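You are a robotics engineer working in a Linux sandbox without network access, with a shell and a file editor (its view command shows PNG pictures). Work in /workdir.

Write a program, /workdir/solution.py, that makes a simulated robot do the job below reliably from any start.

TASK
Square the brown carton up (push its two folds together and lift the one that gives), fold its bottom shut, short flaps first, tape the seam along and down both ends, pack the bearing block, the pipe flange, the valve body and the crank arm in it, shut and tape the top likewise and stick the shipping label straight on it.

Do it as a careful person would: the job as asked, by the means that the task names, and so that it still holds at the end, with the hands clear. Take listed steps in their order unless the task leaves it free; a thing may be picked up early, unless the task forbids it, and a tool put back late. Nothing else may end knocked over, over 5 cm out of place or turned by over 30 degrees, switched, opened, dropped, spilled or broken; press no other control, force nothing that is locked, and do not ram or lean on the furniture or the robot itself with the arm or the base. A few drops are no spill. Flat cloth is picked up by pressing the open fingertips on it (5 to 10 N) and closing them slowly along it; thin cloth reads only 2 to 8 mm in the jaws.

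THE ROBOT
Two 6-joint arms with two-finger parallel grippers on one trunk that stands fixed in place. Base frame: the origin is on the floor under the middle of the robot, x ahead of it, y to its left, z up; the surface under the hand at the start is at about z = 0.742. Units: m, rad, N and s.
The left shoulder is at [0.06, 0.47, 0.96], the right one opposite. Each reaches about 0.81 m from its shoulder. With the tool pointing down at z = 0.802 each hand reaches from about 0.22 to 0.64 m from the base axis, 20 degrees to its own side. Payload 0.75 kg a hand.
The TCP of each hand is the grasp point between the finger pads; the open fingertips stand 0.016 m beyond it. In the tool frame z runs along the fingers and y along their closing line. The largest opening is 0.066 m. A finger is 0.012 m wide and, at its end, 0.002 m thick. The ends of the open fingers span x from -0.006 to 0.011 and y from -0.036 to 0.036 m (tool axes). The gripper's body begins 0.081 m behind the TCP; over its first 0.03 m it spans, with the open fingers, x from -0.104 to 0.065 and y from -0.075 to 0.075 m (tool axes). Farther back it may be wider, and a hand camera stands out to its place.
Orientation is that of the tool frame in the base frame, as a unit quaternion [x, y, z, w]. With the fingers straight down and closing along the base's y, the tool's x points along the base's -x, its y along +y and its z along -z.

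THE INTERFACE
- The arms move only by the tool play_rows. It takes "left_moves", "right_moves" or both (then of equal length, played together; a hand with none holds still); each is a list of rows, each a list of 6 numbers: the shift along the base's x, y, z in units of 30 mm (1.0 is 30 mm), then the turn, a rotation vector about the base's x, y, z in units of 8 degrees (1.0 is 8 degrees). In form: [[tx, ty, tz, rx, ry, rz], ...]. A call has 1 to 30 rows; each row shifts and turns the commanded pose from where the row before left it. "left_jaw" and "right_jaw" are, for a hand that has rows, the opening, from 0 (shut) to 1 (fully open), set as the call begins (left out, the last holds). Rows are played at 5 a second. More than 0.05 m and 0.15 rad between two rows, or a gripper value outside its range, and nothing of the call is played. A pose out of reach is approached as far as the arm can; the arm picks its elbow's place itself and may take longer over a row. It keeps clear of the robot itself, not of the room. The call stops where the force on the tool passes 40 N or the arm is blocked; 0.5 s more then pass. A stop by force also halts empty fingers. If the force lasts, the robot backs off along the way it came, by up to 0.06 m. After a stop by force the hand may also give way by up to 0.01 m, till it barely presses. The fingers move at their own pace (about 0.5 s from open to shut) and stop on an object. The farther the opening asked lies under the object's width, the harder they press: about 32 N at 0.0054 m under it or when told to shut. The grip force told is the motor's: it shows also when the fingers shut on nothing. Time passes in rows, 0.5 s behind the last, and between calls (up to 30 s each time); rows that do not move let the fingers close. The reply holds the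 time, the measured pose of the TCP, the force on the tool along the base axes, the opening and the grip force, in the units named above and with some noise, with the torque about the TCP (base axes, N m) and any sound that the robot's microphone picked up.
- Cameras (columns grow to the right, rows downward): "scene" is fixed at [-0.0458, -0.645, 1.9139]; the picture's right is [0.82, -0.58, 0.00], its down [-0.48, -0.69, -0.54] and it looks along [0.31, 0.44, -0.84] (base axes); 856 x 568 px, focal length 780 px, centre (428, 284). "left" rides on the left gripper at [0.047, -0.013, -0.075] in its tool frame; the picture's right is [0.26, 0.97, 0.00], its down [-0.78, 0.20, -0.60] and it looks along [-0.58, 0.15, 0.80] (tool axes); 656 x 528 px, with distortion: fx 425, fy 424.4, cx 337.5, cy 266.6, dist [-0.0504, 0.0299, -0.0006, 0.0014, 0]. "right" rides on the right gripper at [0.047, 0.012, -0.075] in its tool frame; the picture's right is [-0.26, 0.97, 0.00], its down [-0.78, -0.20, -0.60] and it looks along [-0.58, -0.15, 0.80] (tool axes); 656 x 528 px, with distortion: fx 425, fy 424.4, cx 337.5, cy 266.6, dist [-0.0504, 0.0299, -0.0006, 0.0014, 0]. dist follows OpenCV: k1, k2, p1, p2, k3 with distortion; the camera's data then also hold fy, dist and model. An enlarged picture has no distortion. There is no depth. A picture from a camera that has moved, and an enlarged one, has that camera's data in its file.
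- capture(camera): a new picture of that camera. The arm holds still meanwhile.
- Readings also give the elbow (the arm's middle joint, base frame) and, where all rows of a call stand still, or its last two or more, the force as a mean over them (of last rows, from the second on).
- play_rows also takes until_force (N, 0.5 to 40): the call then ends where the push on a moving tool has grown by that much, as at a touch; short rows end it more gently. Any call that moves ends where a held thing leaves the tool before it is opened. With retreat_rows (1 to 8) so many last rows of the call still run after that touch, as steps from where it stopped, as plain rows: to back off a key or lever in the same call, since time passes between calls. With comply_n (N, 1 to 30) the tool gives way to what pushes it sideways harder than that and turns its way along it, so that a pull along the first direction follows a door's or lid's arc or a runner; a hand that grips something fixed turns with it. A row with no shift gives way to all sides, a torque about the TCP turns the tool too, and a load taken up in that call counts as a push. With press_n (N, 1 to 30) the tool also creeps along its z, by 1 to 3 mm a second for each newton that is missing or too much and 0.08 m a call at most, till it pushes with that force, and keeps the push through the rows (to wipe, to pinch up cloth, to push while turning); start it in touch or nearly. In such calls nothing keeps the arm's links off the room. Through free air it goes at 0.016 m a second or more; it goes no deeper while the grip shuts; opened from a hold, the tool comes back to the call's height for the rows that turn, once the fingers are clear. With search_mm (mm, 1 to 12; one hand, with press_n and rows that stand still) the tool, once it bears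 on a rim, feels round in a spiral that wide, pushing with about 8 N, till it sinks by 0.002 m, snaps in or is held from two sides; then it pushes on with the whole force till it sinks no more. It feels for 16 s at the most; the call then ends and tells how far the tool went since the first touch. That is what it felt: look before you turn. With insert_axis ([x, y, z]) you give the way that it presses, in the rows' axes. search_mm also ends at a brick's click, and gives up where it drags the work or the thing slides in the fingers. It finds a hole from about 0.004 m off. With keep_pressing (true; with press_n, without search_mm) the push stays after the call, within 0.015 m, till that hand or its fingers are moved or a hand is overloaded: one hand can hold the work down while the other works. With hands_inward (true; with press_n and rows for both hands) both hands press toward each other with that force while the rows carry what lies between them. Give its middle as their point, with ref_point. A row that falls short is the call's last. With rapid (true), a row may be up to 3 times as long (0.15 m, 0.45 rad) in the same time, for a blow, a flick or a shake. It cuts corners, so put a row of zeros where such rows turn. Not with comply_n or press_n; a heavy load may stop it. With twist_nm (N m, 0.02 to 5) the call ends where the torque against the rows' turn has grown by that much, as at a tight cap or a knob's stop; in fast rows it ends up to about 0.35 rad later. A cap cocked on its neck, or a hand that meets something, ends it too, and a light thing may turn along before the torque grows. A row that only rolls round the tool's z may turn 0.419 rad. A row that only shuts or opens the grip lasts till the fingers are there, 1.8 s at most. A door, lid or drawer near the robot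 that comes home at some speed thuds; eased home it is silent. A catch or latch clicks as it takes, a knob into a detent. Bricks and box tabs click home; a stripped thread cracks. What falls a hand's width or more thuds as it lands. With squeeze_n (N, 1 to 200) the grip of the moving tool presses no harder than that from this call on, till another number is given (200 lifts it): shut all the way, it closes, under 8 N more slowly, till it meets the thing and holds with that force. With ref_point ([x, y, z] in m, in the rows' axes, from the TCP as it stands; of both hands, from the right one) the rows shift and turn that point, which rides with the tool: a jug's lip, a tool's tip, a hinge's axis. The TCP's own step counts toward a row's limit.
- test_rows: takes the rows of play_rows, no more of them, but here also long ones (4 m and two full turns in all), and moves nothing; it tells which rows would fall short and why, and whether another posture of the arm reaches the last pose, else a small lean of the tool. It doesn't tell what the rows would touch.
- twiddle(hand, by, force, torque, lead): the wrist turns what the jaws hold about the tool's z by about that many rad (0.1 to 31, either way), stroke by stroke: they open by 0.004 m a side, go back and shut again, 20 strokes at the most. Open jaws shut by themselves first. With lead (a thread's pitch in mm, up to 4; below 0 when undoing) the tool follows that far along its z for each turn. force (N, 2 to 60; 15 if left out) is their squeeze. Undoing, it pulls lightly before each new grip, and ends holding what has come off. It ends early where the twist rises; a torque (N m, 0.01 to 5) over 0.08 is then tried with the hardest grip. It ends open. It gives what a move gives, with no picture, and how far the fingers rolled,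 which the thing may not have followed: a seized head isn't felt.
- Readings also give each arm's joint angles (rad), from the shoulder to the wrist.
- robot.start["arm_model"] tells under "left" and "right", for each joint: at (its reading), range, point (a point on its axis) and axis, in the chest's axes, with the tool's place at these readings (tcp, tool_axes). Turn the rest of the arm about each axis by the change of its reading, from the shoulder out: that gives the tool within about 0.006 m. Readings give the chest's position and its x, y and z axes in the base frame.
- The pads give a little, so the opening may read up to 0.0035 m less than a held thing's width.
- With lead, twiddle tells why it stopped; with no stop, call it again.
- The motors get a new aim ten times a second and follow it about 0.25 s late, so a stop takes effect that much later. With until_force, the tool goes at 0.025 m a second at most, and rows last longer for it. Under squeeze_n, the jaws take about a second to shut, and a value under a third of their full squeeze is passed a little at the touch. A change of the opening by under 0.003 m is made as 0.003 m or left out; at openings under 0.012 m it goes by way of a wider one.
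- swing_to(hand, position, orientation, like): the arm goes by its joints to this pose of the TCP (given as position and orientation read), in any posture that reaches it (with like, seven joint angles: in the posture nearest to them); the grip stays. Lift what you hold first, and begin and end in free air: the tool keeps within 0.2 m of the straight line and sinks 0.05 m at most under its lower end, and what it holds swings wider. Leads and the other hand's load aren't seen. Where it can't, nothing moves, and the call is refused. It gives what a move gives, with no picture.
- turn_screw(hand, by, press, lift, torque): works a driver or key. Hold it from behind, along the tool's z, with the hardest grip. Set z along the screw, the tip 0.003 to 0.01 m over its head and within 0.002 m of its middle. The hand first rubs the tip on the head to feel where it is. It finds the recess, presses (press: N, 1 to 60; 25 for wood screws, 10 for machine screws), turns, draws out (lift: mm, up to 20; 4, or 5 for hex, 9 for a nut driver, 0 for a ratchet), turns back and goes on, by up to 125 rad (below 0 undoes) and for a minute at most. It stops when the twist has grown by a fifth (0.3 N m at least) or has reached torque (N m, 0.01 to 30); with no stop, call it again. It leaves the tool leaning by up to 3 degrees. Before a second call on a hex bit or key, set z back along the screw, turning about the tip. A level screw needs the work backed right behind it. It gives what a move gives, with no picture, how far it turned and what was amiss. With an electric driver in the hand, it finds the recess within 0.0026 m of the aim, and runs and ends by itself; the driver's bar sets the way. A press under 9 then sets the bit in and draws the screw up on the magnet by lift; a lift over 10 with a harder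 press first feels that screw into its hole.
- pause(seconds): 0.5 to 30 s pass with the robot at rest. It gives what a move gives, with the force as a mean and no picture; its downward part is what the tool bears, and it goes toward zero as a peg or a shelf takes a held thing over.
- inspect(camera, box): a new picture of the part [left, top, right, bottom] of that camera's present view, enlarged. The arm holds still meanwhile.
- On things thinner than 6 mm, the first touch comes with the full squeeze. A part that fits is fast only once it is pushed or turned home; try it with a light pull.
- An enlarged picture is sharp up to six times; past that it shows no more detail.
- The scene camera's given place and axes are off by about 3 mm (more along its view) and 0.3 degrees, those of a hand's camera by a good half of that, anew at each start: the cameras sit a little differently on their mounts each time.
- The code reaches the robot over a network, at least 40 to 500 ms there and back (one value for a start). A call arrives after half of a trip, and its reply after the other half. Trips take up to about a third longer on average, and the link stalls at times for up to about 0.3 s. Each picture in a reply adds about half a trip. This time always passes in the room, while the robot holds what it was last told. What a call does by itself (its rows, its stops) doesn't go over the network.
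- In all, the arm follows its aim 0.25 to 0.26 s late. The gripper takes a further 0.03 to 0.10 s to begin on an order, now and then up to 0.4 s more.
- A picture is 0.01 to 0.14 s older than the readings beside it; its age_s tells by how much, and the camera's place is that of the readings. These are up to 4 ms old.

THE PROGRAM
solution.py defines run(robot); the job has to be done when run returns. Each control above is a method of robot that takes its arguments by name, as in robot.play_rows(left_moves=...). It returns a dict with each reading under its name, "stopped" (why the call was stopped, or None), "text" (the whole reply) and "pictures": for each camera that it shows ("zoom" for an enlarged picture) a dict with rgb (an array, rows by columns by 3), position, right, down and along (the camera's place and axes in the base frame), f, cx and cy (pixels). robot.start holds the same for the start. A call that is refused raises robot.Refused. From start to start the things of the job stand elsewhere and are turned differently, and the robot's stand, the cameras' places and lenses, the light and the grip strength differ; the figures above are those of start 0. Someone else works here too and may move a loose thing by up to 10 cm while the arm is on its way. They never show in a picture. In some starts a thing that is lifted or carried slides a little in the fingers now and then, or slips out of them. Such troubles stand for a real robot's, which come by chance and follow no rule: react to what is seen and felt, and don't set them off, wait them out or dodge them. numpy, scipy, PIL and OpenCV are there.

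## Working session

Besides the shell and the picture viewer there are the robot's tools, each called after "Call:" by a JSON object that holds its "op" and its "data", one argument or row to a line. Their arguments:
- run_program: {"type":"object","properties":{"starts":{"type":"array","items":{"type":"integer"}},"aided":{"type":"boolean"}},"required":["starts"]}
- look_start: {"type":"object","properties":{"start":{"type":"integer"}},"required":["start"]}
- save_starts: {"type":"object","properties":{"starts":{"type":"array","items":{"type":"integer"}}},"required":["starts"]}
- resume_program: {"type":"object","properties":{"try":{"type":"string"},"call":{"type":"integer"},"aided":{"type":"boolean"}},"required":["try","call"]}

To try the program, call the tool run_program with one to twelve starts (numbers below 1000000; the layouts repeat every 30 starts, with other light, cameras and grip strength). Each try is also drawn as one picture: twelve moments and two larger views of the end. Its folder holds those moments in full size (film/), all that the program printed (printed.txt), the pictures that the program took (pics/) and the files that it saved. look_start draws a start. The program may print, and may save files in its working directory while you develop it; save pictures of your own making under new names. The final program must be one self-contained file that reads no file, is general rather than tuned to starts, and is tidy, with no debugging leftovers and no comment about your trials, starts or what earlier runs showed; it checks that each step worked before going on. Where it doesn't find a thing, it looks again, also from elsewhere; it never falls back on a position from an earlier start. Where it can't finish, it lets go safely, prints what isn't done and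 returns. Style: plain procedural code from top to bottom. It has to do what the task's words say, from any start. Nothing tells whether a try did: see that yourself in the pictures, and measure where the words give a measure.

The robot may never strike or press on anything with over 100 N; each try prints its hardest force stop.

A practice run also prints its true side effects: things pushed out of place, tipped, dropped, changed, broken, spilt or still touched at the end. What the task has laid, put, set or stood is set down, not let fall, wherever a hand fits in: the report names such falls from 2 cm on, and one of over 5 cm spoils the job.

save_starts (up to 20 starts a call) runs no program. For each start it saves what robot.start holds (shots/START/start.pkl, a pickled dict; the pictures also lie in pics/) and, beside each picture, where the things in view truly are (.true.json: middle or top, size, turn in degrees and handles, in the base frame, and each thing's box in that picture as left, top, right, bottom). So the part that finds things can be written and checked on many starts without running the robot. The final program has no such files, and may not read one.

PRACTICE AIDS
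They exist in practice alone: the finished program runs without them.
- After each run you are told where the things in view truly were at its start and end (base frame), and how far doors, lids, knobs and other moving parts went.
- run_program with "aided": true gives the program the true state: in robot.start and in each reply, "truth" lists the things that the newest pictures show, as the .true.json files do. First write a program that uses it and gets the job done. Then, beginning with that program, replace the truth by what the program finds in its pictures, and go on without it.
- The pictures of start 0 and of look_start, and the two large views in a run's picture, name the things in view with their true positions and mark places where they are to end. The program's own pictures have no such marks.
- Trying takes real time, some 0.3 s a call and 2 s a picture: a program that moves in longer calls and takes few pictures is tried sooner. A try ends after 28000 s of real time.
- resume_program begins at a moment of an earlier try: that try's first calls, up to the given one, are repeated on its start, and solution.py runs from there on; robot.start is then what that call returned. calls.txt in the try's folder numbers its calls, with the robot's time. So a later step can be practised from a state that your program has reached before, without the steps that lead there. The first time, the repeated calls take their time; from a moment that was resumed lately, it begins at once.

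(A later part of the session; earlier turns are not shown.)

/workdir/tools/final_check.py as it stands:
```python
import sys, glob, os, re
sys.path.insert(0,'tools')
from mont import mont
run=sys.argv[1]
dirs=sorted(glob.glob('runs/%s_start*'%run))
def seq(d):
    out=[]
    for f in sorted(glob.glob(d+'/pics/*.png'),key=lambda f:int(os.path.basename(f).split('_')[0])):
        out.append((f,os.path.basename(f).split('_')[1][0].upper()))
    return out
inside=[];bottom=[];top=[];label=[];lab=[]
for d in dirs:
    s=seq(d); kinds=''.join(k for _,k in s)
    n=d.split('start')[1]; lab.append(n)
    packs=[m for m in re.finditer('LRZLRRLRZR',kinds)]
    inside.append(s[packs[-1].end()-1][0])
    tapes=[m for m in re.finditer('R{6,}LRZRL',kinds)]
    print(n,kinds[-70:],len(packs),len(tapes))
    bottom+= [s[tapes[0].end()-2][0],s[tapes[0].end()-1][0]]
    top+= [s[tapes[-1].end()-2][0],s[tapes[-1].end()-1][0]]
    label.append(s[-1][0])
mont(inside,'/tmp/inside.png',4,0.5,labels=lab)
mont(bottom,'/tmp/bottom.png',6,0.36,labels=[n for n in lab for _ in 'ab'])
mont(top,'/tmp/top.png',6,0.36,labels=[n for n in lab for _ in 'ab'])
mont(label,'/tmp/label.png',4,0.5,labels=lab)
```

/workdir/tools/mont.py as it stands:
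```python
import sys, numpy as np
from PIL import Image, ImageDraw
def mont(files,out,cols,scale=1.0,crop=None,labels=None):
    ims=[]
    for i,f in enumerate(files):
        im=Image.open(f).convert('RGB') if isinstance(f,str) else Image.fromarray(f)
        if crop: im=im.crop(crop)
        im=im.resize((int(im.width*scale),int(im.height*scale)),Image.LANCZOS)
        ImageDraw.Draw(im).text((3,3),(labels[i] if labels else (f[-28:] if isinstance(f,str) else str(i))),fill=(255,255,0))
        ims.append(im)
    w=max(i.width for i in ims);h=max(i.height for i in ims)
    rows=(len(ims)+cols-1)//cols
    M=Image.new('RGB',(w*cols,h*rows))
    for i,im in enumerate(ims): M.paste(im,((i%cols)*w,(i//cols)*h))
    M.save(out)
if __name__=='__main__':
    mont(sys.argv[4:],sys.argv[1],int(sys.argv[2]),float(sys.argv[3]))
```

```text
truly, at the start (base frame, m): brown carton middle [0.427, -0.051, 0.744], turned -75.0 degrees; bearing block middle [0.389, 0.364, 0.754], turned 95.0 degrees; brown carton inside top [0.384, -0.063, 0.82], turned -75.0 degrees; pipe flange middle [0.344, -0.329, 0.756], turned -77.0 degrees; valve body middle [0.291, 0.335, 0.757], turned 54.0 degrees; crank arm middle [0.331, -0.485, 0.752], turned 72.0 degrees; shipping label middle [0.508, 0.27, 0.815], turned -92.0 degrees; brown carton back bottom flap middle [0.379, -0.219, 0.753], turned to 0.0 degrees (shut 90.0, open 0.0); brown carton back wall middle [0.465, -0.196, 0.753], turned to 178.0 degrees (shut 90.0, open 0.0); brown carton back top flap middle [0.551, -0.173, 0.753], turned to 0.0 degrees (shut 90.0, open 0.0); red tape gun middle [0.552, -0.399, 0.769], turned 2.0 degrees; brown carton left bottom flap middle [0.336, -0.039, 0.75], turned to 0.0 degrees (shut 90.0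, open 0.0); brown carton left wall middle [0.418, -0.017, 0.75], turned to 2.0 degrees (shut 90.0, open 0.0); brown carton front bottom flap middle [0.341, -0.074, 0.744], turned to 0.0 degrees (shut 90.0, open 0.0); brown carton left top flap middle [0.5, 0.005, 0.75], turned to 0.0 degrees (shut 90.0, open 0.0); label feeder middle [0.534, 0.269, 0.777], turned -92.0 degrees
truly, at the end (base frame, m): brown carton middle [0.393, 0.048, 0.794], turned -26.0 degrees; shipping label middle [0.376, 0.012, 0.847], turned -115.0 degrees; brown carton back wall middle [0.328, -0.092, 0.794], turned to 90.8 degrees (shut 90.0, open 0.0); label feeder middle [0.534, 0.269, 0.777], turned -92.0 degrees; brown carton back top flap middle [0.345, -0.057, 0.845], turned to 89.7 degrees (shut 90.0, open 0.0); red tape gun middle [0.564, -0.41, 0.769], turned -12.0 degrees; brown carton right top flap middle [0.427, -0.054, 0.841], turned to 90.0 degrees (shut 90.0, open 0.0); brown carton left top flap middle [0.294, 0.01, 0.841], turned to 90.0 degrees (shut 90.0, open 0.0); brown carton left wall middle [0.26, 0.026, 0.794], turned to 89.2 degrees (shut 90.0, open 0.0); brown carton right wall middle [0.462, -0.07, 0.794], turned to 89.2 degrees (shut 90.0, open 0.0); brown carton front top flap middle [0.377, 0.013, 0.845], turned to 90.3 degrees (shut 90.0, open 0.0)
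truly, parts that move: brown carton back bottom flap turns from 90 (shut) to 0 (open) degrees: 0 at the start, -1.9 to 90.4 on the way, 90 at the end; brown carton back wall turns from 90 (shut) to 0 (open) degrees: 178 at the start, 45 to 178 on the way, 90.8 at the end; brown carton back top flap turns from 90 (shut) to 0 (open) degrees: 0 at the start, -81.6 to 90.3 on the way, 89.7 at the end; brown carton left bottom flap turns from 90 (shut) to 0 (open) degrees: 0 at the start, 0 to 145.7 on the way, 89.7 at the end; brown carton left wall turns from 90 (shut) to 0 (open) degrees: 2 at the start, 2 to 135 on the way, 89.2 at the end; brown carton front bottom flap turns from 90 (shut) to 0 (open) degrees: 0 at the start, -3.5 to 90.3 on the way, 90 at the end; brown carton left top flap turns from 90 (shut) to 0 (open) degrees: 0 at the start, 0 to 138.7 on the way, 90 at the end; brown carton front top flap turns from 90 (shut) to 0 (open) degrees: 0 at the start, -83.8 to 90.3 on the way, 90.3 at the end
The carton is packed, taped and labelled.

start 7047: the program ran to its end; ended at 1632 s after 843 calls; force stops 0; side effects: none; picture: runs/129_start7047/film.png
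truly, at the start (base frame, m): brown carton middle [0.474, 0.079, 0.744], turned -81.0 degrees; bearing block middle [0.392, 0.278, 0.754], turned 165.0 degrees; brown carton inside top [0.43, 0.072, 0.82], turned -81.0 degrees; pipe flange middle [0.403, -0.336, 0.756], turned -175.0 degrees; valve body middle [0.373, 0.424, 0.757], turned -136.0 degrees; crank arm middle [0.518, -0.498, 0.752], turned -121.0 degrees; shipping label middle [0.512, 0.334, 0.815], turned -81.0 degrees; brown carton back bottom flap middle [0.409, -0.083, 0.753], turned to 0.0 degrees (shut 90.0, open 0.0); brown carton back wall middle [0.497, -0.07, 0.753], turned to 178.0 degrees (shut 90.0, open 0.0); brown carton front bottom flap middle [0.386, 0.065, 0.744], turned to 0.0 degrees (shut 90.0, open 0.0); brown carton left bottom flap middle [0.385, 0.1, 0.75], turned to 0.0 degrees (shut 90.0, open 0.0); label feeder middle [0.538, 0.339, 0.777], turned -81.0 degrees; brown carton left wall middle [0.468, 0.113, 0.75], turned to 2.0 degrees (shut 90.0, open 0.0); brown carton back top flap middle [0.585, -0.056, 0.753], turned to 0.0 degrees (shut 90.0, open 0.0); brown carton left top flap middle [0.552, 0.126, 0.75], turned to 0.0 degrees (shut 90.0, open 0.0); brown carton front top flap middle [0.562, 0.092, 0.744], turned to 0.0 degrees (shut 90.0, open 0.0)
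truly, at the end (base frame, m): brown carton middle [0.427, 0.052, 0.794], turned -25.0 degrees; shipping label middle [0.411, 0.012, 0.847], turned -115.0 degrees; label feeder middle [0.538, 0.339, 0.777], turned -81.0 degrees; brown carton back wall middle [0.369, -0.091, 0.794], turned to 92.4 degrees (shut 90.0, open 0.0); brown carton back top flap middle [0.385, -0.056, 0.845], turned to 89.7 degrees (shut 90.0, open 0.0); brown carton right top flap middle [0.464, -0.051, 0.841], turned to 90.0 degrees (shut 90.0, open 0.0); brown carton left top flap middle [0.331, 0.012, 0.841], turned to 90.0 degrees (shut 90.0, open 0.0); brown carton left wall middle [0.296, 0.027, 0.794], turned to 87.6 degrees (shut 90.0, open 0.0); red tape gun middle [0.62, -0.351, 0.769], turned -5.0 degrees; brown carton front top flap middle [0.411, 0.017, 0.845], turned to 90.3 degrees (shut 90.0, open 0.0); brown carton right wall middle [0.5, -0.066, 0.794], turned to 87.6 degrees (shut 90.0, open 0.0)
truly, parts that move: brown carton back bottom flap turns from 90 (shut) to 0 (open) degrees: 0 at the start, -0.4 to 90.4 on the way, 90 at the end; brown carton back wall turns from 90 (shut) to 0 (open) degrees: 178 at the start, 45 to 178 on the way, 92.4 at the end; brown carton front bottom flap turns from 90 (shut) to 0 (open) degrees: 0 at the start, -0.7 to 90.3 on the way, 90 at the end; brown carton left bottom flap turns from 90 (shut) to 0 (open) degrees: 0 at the start, 0 to 150.1 on the way, 89.7 at the end; brown carton left wall turns from 90 (shut) to 0 (open) degrees: 2 at the start, 2 to 135 on the way, 87.6 at the end; brown carton back top flap turns from 90 (shut) to 0 (open) degrees: 0 at the start, -79.5 to 90.3 on the way, 89.7 at the end; brown carton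 left top flap turns from 90 (shut) to 0 (open) degrees: 0 at the start, 0 to 144.9 on the way, 90 at the end; brown carton front top flap turns from 90 (shut) to 0 (open) degrees: 0 at the start, -84 to 90.3 on the way, 90.3 at the end
The carton is packed, taped and labelled.

start 7048: the program ran to its end; ended at 1477 s after 867 calls; force stops 0; side effects: none; picture: runs/129_start7048/film.png
truly, at the start (base frame, m): brown carton middle [0.498, 0.044, 0.744], turned -88.0 degrees; bearing block middle [0.404, 0.466, 0.754], turned -52.0 degrees; brown carton inside top [0.453, 0.043, 0.82], turned -88.0 degrees; pipe flange middle [0.354, -0.27, 0.756], turned 21.0 degrees; valve body middle [0.386, 0.313, 0.757], turned -41.0 degrees; crank arm middle [0.401, -0.471, 0.752], turned 84.0 degrees; shipping label middle [0.544, 0.333, 0.815], turned -95.0 degrees; brown carton back bottom flap middle [0.414, -0.109, 0.753], turned to 0.0 degrees (shut 90.0, open 0.0); brown carton left bottom flap middle [0.412, 0.076, 0.75], turned to 0.0 degrees (shut 90.0, open 0.0); brown carton back wall middle [0.503, -0.105, 0.753], turned to 178.0 degrees (shut 90.0, open 0.0); brown carton front bottom flap middle [0.409, 0.041, 0.744], turned to 0.0 degrees (shut 90.0, open 0.0); brown carton left wall middle [0.497, 0.08, 0.75], turned to 2.0 degrees (shut 90.0, open 0.0); brown carton back top flap middle [0.592, -0.102, 0.753], turned to 0.0 degrees (shut 90.0, open 0.0); brown carton left top flap middle [0.581, 0.083, 0.75], turned to 0.0 degrees (shut 90.0, open 0.0); label feeder middle [0.57, 0.331, 0.777], turned -95.0 degrees; brown carton front top flap middle [0.587, 0.048, 0.744], turned to 0.0 degrees (shut 90.0, open 0.0)
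truly, at the end (base frame, m): brown carton middle [0.432, 0.033, 0.794], turned -30.0 degrees; shipping label middle [0.415, -0.004, 0.847], turned -120.0 degrees; brown carton back wall middle [0.36, -0.103, 0.794], turned to 91.9 degrees (shut 90.0, open 0.0); brown carton back top flap middle [0.379, -0.07, 0.845], turned to 89.7 degrees (shut 90.0, open 0.0); label feeder middle [0.57, 0.331, 0.777], turned -95.0 degrees; brown carton right top flap middle [0.46, -0.072, 0.841], turned to 90.0 degrees (shut 90.0, open 0.0); brown carton left wall middle [0.299, 0.021, 0.794], turned to 88.1 degrees (shut 90.0, open 0.0); brown carton left top flap middle [0.333, 0.003, 0.841], turned to 90.0 degrees (shut 90.0, open 0.0); red tape gun middle [0.602, -0.366, 0.769], turned -12.0 degrees; brown carton right wall middle [0.493, -0.09, 0.794], turned to 88.1 degrees (shut 90.0, open 0.0)
truly, parts that move: brown carton back bottom flap turns from 90 (shut) to 0 (open) degrees: 0 at the start, -1.2 to 90.3 on the way, 90 at the end; brown carton left bottom flap turns from 90 (shut) to 0 (open) degrees: 0 at the start, 0 to 146.1 on the way, 89.7 at the end; brown carton back wall turns from 90 (shut) to 0 (open) degrees: 178 at the start, 45 to 178 on the way, 91.9 at the end; brown carton front bottom flap turns from 90 (shut) to 0 (open) degrees: 0 at the start, -0.8 to 90.3 on the way, 90 at the end; brown carton left wall turns from 90 (shut) to 0 (open) degrees: 2 at the start, 2 to 135 on the way, 88.1 at the end; brown carton back top flap turns from 90 (shut) to 0 (open) degrees: 0 at the start, -80.9 to 90.3 on the way, 89.7 at the end; brown carton left top flap turns from 90 (shut) to 0 (open) degrees: 0 at the start, 0 to 138.6 on the way, 90 at the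 end; brown carton front top flap turns from 90 (shut) to 0 (open) degrees: 0 at the start, -85.5 to 90.3 on the way, 90.3 at the end
it found no way there; nothing moved
The carton is packed, taped and labelled.
```

```bash
cd /workdir
tail -25 runs/129_start7043/calls.txt | awk '{printf "%s:%s:%s  ", $1,$2,$4}'; echo; ls runs/129_start7043/pics | sort -n | tail -8 | tr '\n' ' '; echo; grep -n "Refused" solution.py; sed -n '/^def resume_from_here/,/^def joints_for/p' solution.py; sed -n '/^def press_label/,/^# ---/p' solution.py
s=7022; echo "$s: swing_to at: $(grep swing_to runs/129_start$s/calls.txt | awk '{printf "%s(%ss) ", $1, $2}')"; ls runs/129_start$s/pics/*.png | sed 's/.*\///; s/.png//; s/_left/L/; s/_right/R/; s/_zoom/Z/; s/_scene/S/' | sort -n | awk '$1+0>590{printf "%s ", $1}'
```

```text
750:1300.8:play_rows  751:1303.7:play_rows  752:1304.9:pause  753:1305.2:capture  754:1305.6:inspect  755:1309.1:play_rows  756:1311.5:play_rows  757:1313.3:pause  758:1313.6:capture  759:1315.4:play_rows  760:1316.4:play_rows  761:1317.5:play_rows  762:1318.4:play_rows  763:1322.0:play_rows  764:1327.5:play_rows  765:1328.7:play_rows  766:1330.7:play_rows  767:1332.2:play_rows  768:1334.4:play_rows  769:1337.0:play_rows  770:1342.6:play_rows  771:1344.4:play_rows  772:1345.6:swing_to  773:1346.6:swing_to  774:1350.6:play_rows  
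800_left.json 800_left.png 810_right.json 810_right.png 811_zoom.json 811_zoom.png 815_right.json 815_right.png 
542:    except S["robot"].Refused as refusal:
def resume_from_here(S, hand):
    S["aim"][hand] = tool(S, hand)
    S["joints"][hand] = read_joints(S["reply"], hand) + offsets(S, hand)
    S["heading"][hand], S["bias"][hand] = np.zeros(6), np.zeros(6)
    S["push"][hand] = S["pushing"][hand] = np.zeros(3)
    S["order"][hand] = orders_for(S, hand, [S["aim"][hand]])[0][0]


def anchor(S, hand):
    """In free air, put the arm's command back on the aim; a stop or a pose out of reach leaves it in an unknown place."""
    S["bias"][hand] = np.zeros(6)
    T, q, _ = orders_for(S, hand, [S["aim"][hand]])[0]
    try:
        S["reply"] = S["robot"].swing_to(hand=hand, position=T[:3, 3].tolist(),
                                         orientation=Rotation.from_matrix(T[:3, :3]).as_quat().tolist(),
                                         like=np.insert(q, 2, 0.0).tolist())
        S["order"][hand] = T
    except S["robot"].Refused as refusal:
        print(refusal)


def joints_for(hand, T, near):
def press_label(S, goal):
    """Dab the label down all over with the two fingertips."""
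    def spots(R):
        return [goal @ tip_pose(along * EX, R) for along in np.linspace(-0.05, 0.05, 8)]

    turns = [ry(tilt * DEG) @ axes(-EZ, sense * EY) for tilt in (0, -12, 12, -24) for sense in (1, -1)]
    hand, R = best_of([(hand, R) for R in turns for hand in ("right", "left")],
                      lambda way: ease(way[0], [shifted(T, 0.012 * EZ) for T in spots(way[1])[::7]])[0] / 0.5)[0]
    travel(S, **{hand: shifted(spots(R)[0], 0.04 * EZ), other_hand(hand): parked(other_hand(hand))}, floor=goal[2, 3] + 0.04)
    for way, opening in ((1, 0.0), (-1, 0.028), (1, 0.056)):
        go(S, hand, shifted(spots(R)[::way][0], 0.012 * EZ), jaw=opening)
        settle(S, hand)
        for T in spots(R)[::way]:
            S["push"][hand] = np.zeros(3)
            lifted = shifted(S["aim"][hand], (T[2, 3] + 0.010 - S["aim"][hand][2, 3]) * EZ)
            go(S, hand, [lifted, lifted, shifted(T, 0.010 * EZ), shifted(T, 0.004 * EZ)])
            S["push"][hand] = -7 * EZ
            go(S, hand, [T] * 2)
        S["push"][hand] = np.zeros(3)
        go(S, hand, shifted(T, 0.012 * EZ), step=0.004)
    go(S, hand, shifted(T, 0.06 * EZ), jaw=JAW)


def seen_label(S, goal):
    """How far the label on the carton lies from its goal: along, across and in turn; or None."""
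    travel(S, right=overhead("right", goal[:3, 3], 0.26), left=parked("left"), floor=goal[2, 3] + 0.06, jaws={"right": JAW})
    rest(S)
    frame = spot(S, look(S, "right"), "label", goal[:3, 3], 0.08, goal[2, 3] - LABEL_TOP)
    if frame is None:
        return None
    return vec(*(inv(goal) @ frame)[:2, 3], wrap(2 * bearing_of((inv(goal) @ frame)[:3, 0])) / 2)


def fetch_label(S):
    grip = take_label(S, label_goal(S["box"]))
    goal = label_goal(find_carton(S, S["box"], hands=["right"]))
    travel(S, left=shifted(pinch_frame(goal) @ grip, 0.10 * EZ + 0.02 * goal[:3, 0]), floor=goal[2, 3] + 0.08)
    settle(S, "left")
    lay_label(S, goal, *fit_label(S, grip, goal))
    let_go_of_label(S, goal)
    press_label(S, goal)


def stick_label(S):
    for _ in range(3):
        attempt(S, fetch_label)
        off = seen_label(S, label_goal(find_carton(S, S["box"])))
        if off is not None:
            break
    if off is None or abs(off[2]) > 5 * DEG:
        raise Trouble("the label isn't straight on the carton")


# ---------------------------------------------------------------- squaring up
7022: swing_to at: 48(84.2s) 49(85.0s) 542(837.9s) 633(975.0s) 634(975.9s) 693(1075.3s) 694(1076.0s) 756(1177.5s) 775(1204.9s) 776(1205.7s) 800(1239.5s) 801(1240.3s) 825(1273.8s) 826(1274.6s) 883(1358.4s) 884(1359.2s) 900(1386.0s) 901(1386.8s) 917(1413.0s) 918(1413.8s) 1200(1836.3s) 1201(1837.1s) 
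613L 614R 615Z 618L 619R 620Z 623R 626R 629R 633R 636R 639R 643R 646R 649R 652R 655R 658R 671R 676R 688L 689R 690Z 693R 696R 699R 704R 716R 728R 733R 755L 756R 757Z 760R 763R 766R 771R 783R 787R 813L 814R 815Z 818R 821R 835L 836R 837Z 840L 841R 842Z 845L 846R 847Z 860L 861R 862Z 865L 866R 867Z 870L 871R 872Z 886L 887R 888Z 891L 892R 893Z 896L 897R 898Z 929L 930R 931Z 945L 946R 947Z 963L 964R 965Z 980L 981R 982Z 997L 998R 999Z 1016L 1017R 1018Z 1045R 1046Z 1049R 1054R 1064R 1067R 1078R 1118R 1125R 1137R 1146R 1149L 1150R 1151Z 1155R 1158L 1162L 1172R 1173Z 1180R 1255L 1256R 1257Z 1260R 
```

```bash
cd /workdir && P=runs/129_start7022/pics; python3 tools/mont.py /tmp/m.png 5 0.42 $P/620_zoom.png $P/623_right.png $P/626_right.png $P/658_right.png $P/671_right.png $P/676_right.png $P/690_zoom.png $P/699_right.png $P/704_right.png $P/733_right.png $P/757_zoom.png $P/760_right.png $P/787_right.png $P/818_right.png $P/821_right.png $P/837_zoom.png $P/847_zoom.png $P/872_zoom.png $P/898_zoom.png $P/931_zoom.png
```

```text
(no output)
```

View /tmp/m.png

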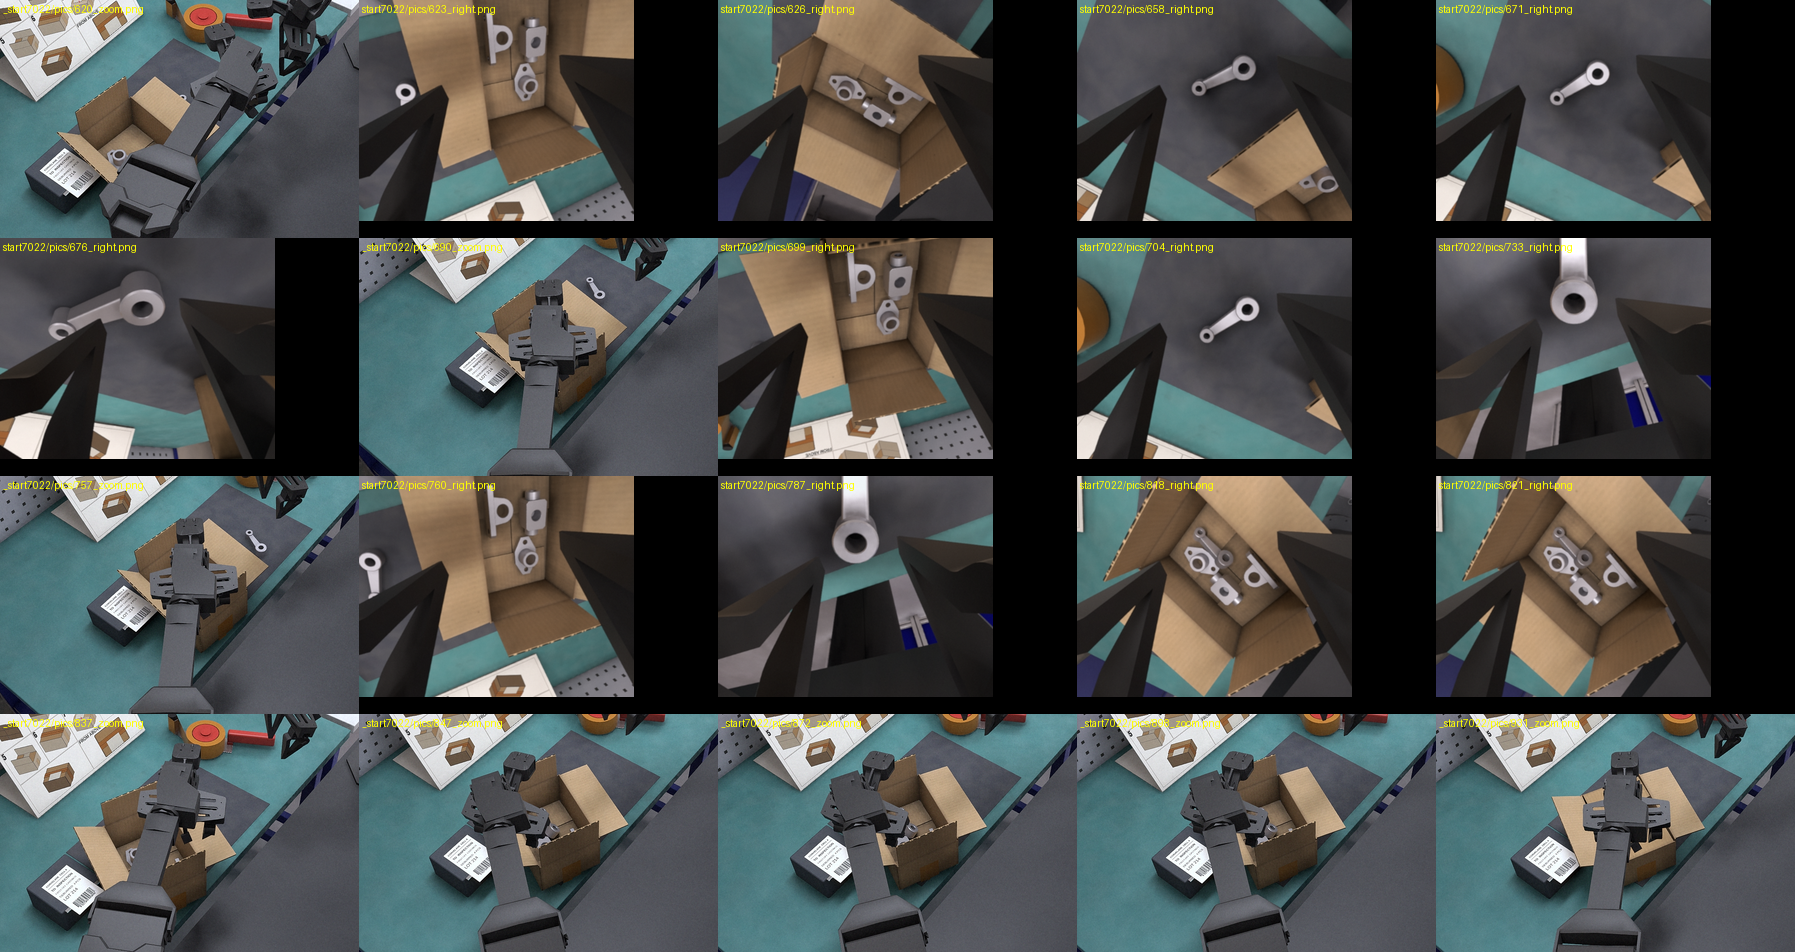

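```bash
cd /workdir
P=runs/129_start7022/pics; ls $P/*.png | sed 's/.*\///; s/.png//' | sort -n | awk '$1+0>545 && $1+0<616{printf "%s ", $1}'; echo; F=$(ls $P/*.png | sort -t/ -k4 -n | awk -F/ '$4+0>560 && $4+0<616' | grep -v "_left" | tail -7); python3 tools/mont.py /tmp/m.png 4 0.42 $F; awk '$1>=520 && $1<=556{printf "%s:%s:%s  ", $1,$2,substr($4,1,4)}' runs/129_start7022/calls.txt; echo; sed -n '/^def come_to_flaps/,/^def short_flap_axes/p;/^def find_carton/,/^# ---/p' solution.py
```

```text
546_left 566_left 567_right 568_zoom 571_left 576_right 582_right 613_left 614_right 615_zoom 
520:802.4:capt  521:802.6:insp  522:806.9:play  523:808.0:paus  524:808.0:capt  525:811.4:play  526:813.4:play  527:814.4:paus  528:814.5:capt  529:820.3:play  530:821.4:play  531:822.3:play  532:823.1:play  533:824.2:paus  534:824.2:capt  535:825.3:play  536:826.6:play  537:827.3:play  538:829.1:play  539:830.3:play  540:831.0:play  541:836.8:play  542:837.9:swin  543:838.8:play  544:840.2:play  545:840.9:play  546:841.7:play  547:843.1:play  548:843.8:play  549:845.0:play  550:845.8:play  551:846.5:play  552:847.4:play  553:848.1:play  554:848.9:play  555:849.6:play  556:850.4:play  
def find_carton(S, *guesses, hands=HANDS, loose=(), fold_spread=0.1):
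    """Look at the carton with these hands and the scene camera, from other places if need be. The first guess is likeliest."""
    best = (guesses[0], 0.0)
    for swing in (0.0, 25 * DEG, -20 * DEG):
        target = middle_frame(best[0] if best[1] > 0.4 else guesses[0])[:3, 3]
        attempt(S, travel, **{hand: lookout(hand, target, SIDE[hand] * swing) for hand in hands}, floor=1.03,
                jaws={hand: JAW for hand in hands})
        rest(S)
        views = [look(S, hand) for hand in hands] + [look_closely(S, target + block((-0.17, -0.2, -0.1), (0.17, 0.2, 0.14)))]
        for moved in (lambda guess: guess, lambda guess: searched(guess, views),
                      lambda guess: guess | {"place": best[0]["place"]}):
            if best[1] < 0.82:
                fits = [fit_carton(S, moved(guess), views, loose, fold_spread) for guess in guesses]
                best = max([best, fits[0]] + [(box, share - 0.02) for box, share in fits[1:]], key=lambda fit: fit[1])
        if best[1] > 0.65:
            break
    if best[1] < 0.45:
        raise Trouble("the carton can't be made out")
    S["box"], S["views"] = best[0], views
    return best[0]


# ---------------------------------------------------------------- standing the carton on end
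def come_to_flaps(S, steps, jaws, up):
    """Both hands come down from above to their first steps."""
    above = {hand: eased(hand, shifted(steps[hand][0][0], up * EZ)) for hand in HANDS}
    travel(S, **above, floor=at(above["right"], TIP)[2], jaws=jaws)
    settle(S, *HANDS, within=0.005, tries=1)
    move(S, *(steps[hand][0][0] for hand in HANDS), step=0.02)
    settle(S, *HANDS)


def short_flap_axes(box, x, hand, degrees):
```

View /tmp/m.png

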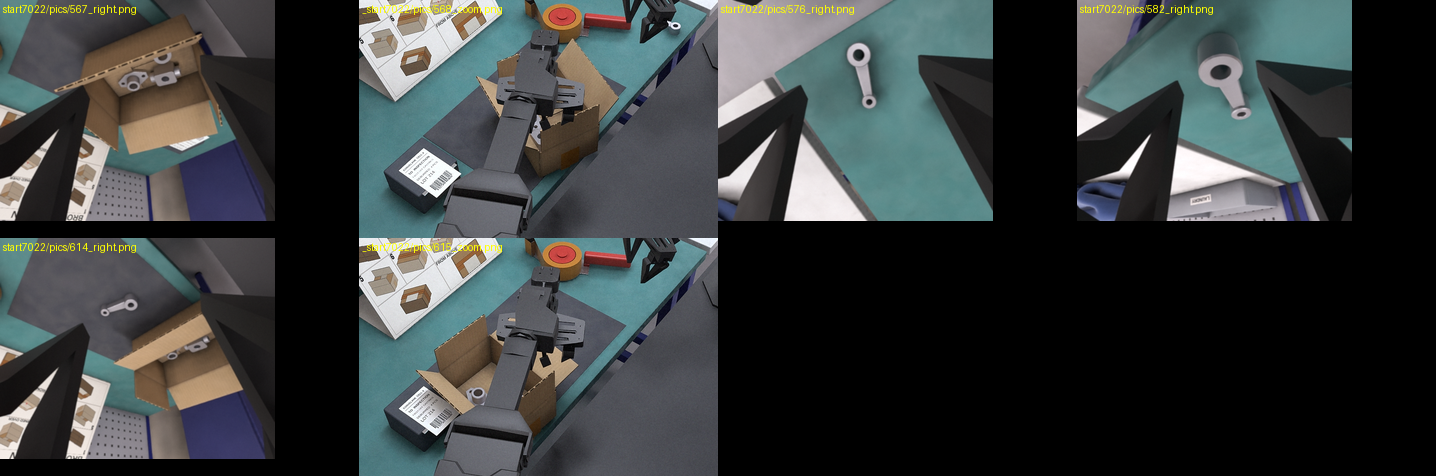

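```bash
cd /workdir && md5sum solution.py tools/built_129.py && ls src && wc -l src/* && cat tools/final_check.py | head -80
```

```text
7bd5a174ae8a2320ee4cf5fb9397669f  solution.py
7bd5a174ae8a2320ee4cf5fb9397669f  tools/built_129.py
HEAD.txt
__pycache__
carton.py
dev.py
dev0.py
flaps.py
geom.py
gun.py
label.py
main.py
motion.py
parts.py
seam.py
square.py
survey.py
things.py
vision.py
      6 src/HEAD.txt
      0 src/__pycache__
    276 src/carton.py
    168 src/dev.py
     44 src/dev0.py
    236 src/flaps.py
    126 src/geom.py
    356 src/gun.py
    148 src/label.py
    173 src/main.py
    471 src/motion.py
    183 src/parts.py
     45 src/seam.py
    242 src/square.py
    122 src/survey.py
    173 src/things.py
    322 src/vision.py
   3091 totalwc: src/__pycache__: Is a directory
```

```bash
cd /workdir && ls runs | tail -20
```

```text
127_start6002
128_start6002
128_start6007
128_start6013
128_start6016
128_start6021
128_start6025
128_start6027
129_start7022
129_start7023
129_start7027
129_start7036
129_start7037
129_start7041
129_start7043
129_start7044
129_start7045
129_start7046
129_start7047
129_start7048
```

```bash
cd /workdir && cat tools/final_check.py; python3 tools/final_check.py 129
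```

```text
import sys, glob, os, re
sys.path.insert(0,'tools')
from mont import mont
run=sys.argv[1]
dirs=sorted(glob.glob('runs/%s_start*'%run))
def seq(d):
    out=[]
    for f in sorted(glob.glob(d+'/pics/*.png'),key=lambda f:int(os.path.basename(f).split('_')[0])):
        out.append((f,os.path.basename(f).split('_')[1][0].upper()))
    return out
inside=[];bottom=[];top=[];label=[];lab=[]
for d in dirs:
    s=seq(d); kinds=''.join(k for _,k in s)
    n=d.split('start')[1]; lab.append(n)
    packs=[m for m in re.finditer('LRZLRRLRZR',kinds)]
    inside.append(s[packs[-1].end()-1][0])
    tapes=[m for m in re.finditer('R{6,}LRZRL',kinds)]
    print(n,kinds[-70:],len(packs),len(tapes))
    bottom+= [s[tapes[0].end()-2][0],s[tapes[0].end()-1][0]]
    top+= [s[tapes[-1].end()-2][0],s[tapes[-1].end()-1][0]]
    label.append(s[-1][0])
mont(inside,'/tmp/inside.png',4,0.5,labels=lab)
mont(bottom,'/tmp/bottom.png',6,0.36,labels=[n for n in lab for _ in 'ab'])
mont(top,'/tmp/top.png',6,0.36,labels=[n for n in lab for _ in 'ab'])
mont(label,'/tmp/label.png',4,0.5,labels=lab)
7022 RLRZLRZLRZLRZLRZLRZLRZLRZLRZLRZLRZLRZLRZLRZLRZRZRRRRRRRRRLRZRLLRZRLRZR 1 2
7023 ZRLLRZLRZLRZLLLRZLRRLRZRLLLRZLRRLRZRLRZLRZRZRRRRRRRRRRRRRLRZRLLRZRLRZR 2 2
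7027 RRLRZRLLRZLRZLRZLLLRZLRRLRZRLLLRZLRRLRZRLRZLRZRZRRRRRRRRRLRZRLLRZRLRZR 2 2
7036 RRLRZRLLRZLRZLRZLLLRZLRRLRZRLLLRZLRRLRZRLRZLRZRZRRRRRRRRRLRZRLLRZRLRZR 2 2
7037 RRLRZRLLRZLRZLRZLLLRZLRRLRZRLLLRZLRRLRZRLRZLRZRZRRRRRRRRRLRZRLLRZRLRZR 2 2
7041 LRZRLLRZLRZLRZLLLRZLRRLRZRLLLRZLRRLRZRLRZLRZRZRRRRRRRRRRRLRZRLLRZRLRZR 2 2
7043 RRRRRRLRZRLLRZLRZLRZLLLRZLRRLRZRLLLRZLRRLRZRLRZLRZRZRRRRRRRRRLRZRLLRZR 2 2
7044 LRRLRZRLRZLRZRZRRRRRRRRRRRRRRLRZRLRZRRRLRZRLRZRRRRRRRRRRRLRZRLLRZRLRZR 2 3
7045 RRLRZRLLRZLRZLRZLLLRZLRRLRZRLLLRZLRRLRZRLRZLRZRZRRRRRRRRRLRZRLLRZRLRZR 2 2
7046 RRLRZRLLRZLRZLRZLLLRZLRRLRZRLLLRZLRRLRZRLRZLRZRZRRRRRRRRRLRZRLLRZRLRZR 2 2
7047 LRZRLLRZLRZLRZLLLRZLRRLRZRLLLRZLRRLRZRLRZLRZRZRRRRRRRRRRRLRZRLLRZRLRZR 2 2
7048 RRLRZRLLRZLRZLRZLLLRZLRRLRZRLLLRZLRRLRZRLRZLRZRZRRRRRRRRRLRZRLLRZRLRZR 2 2
```

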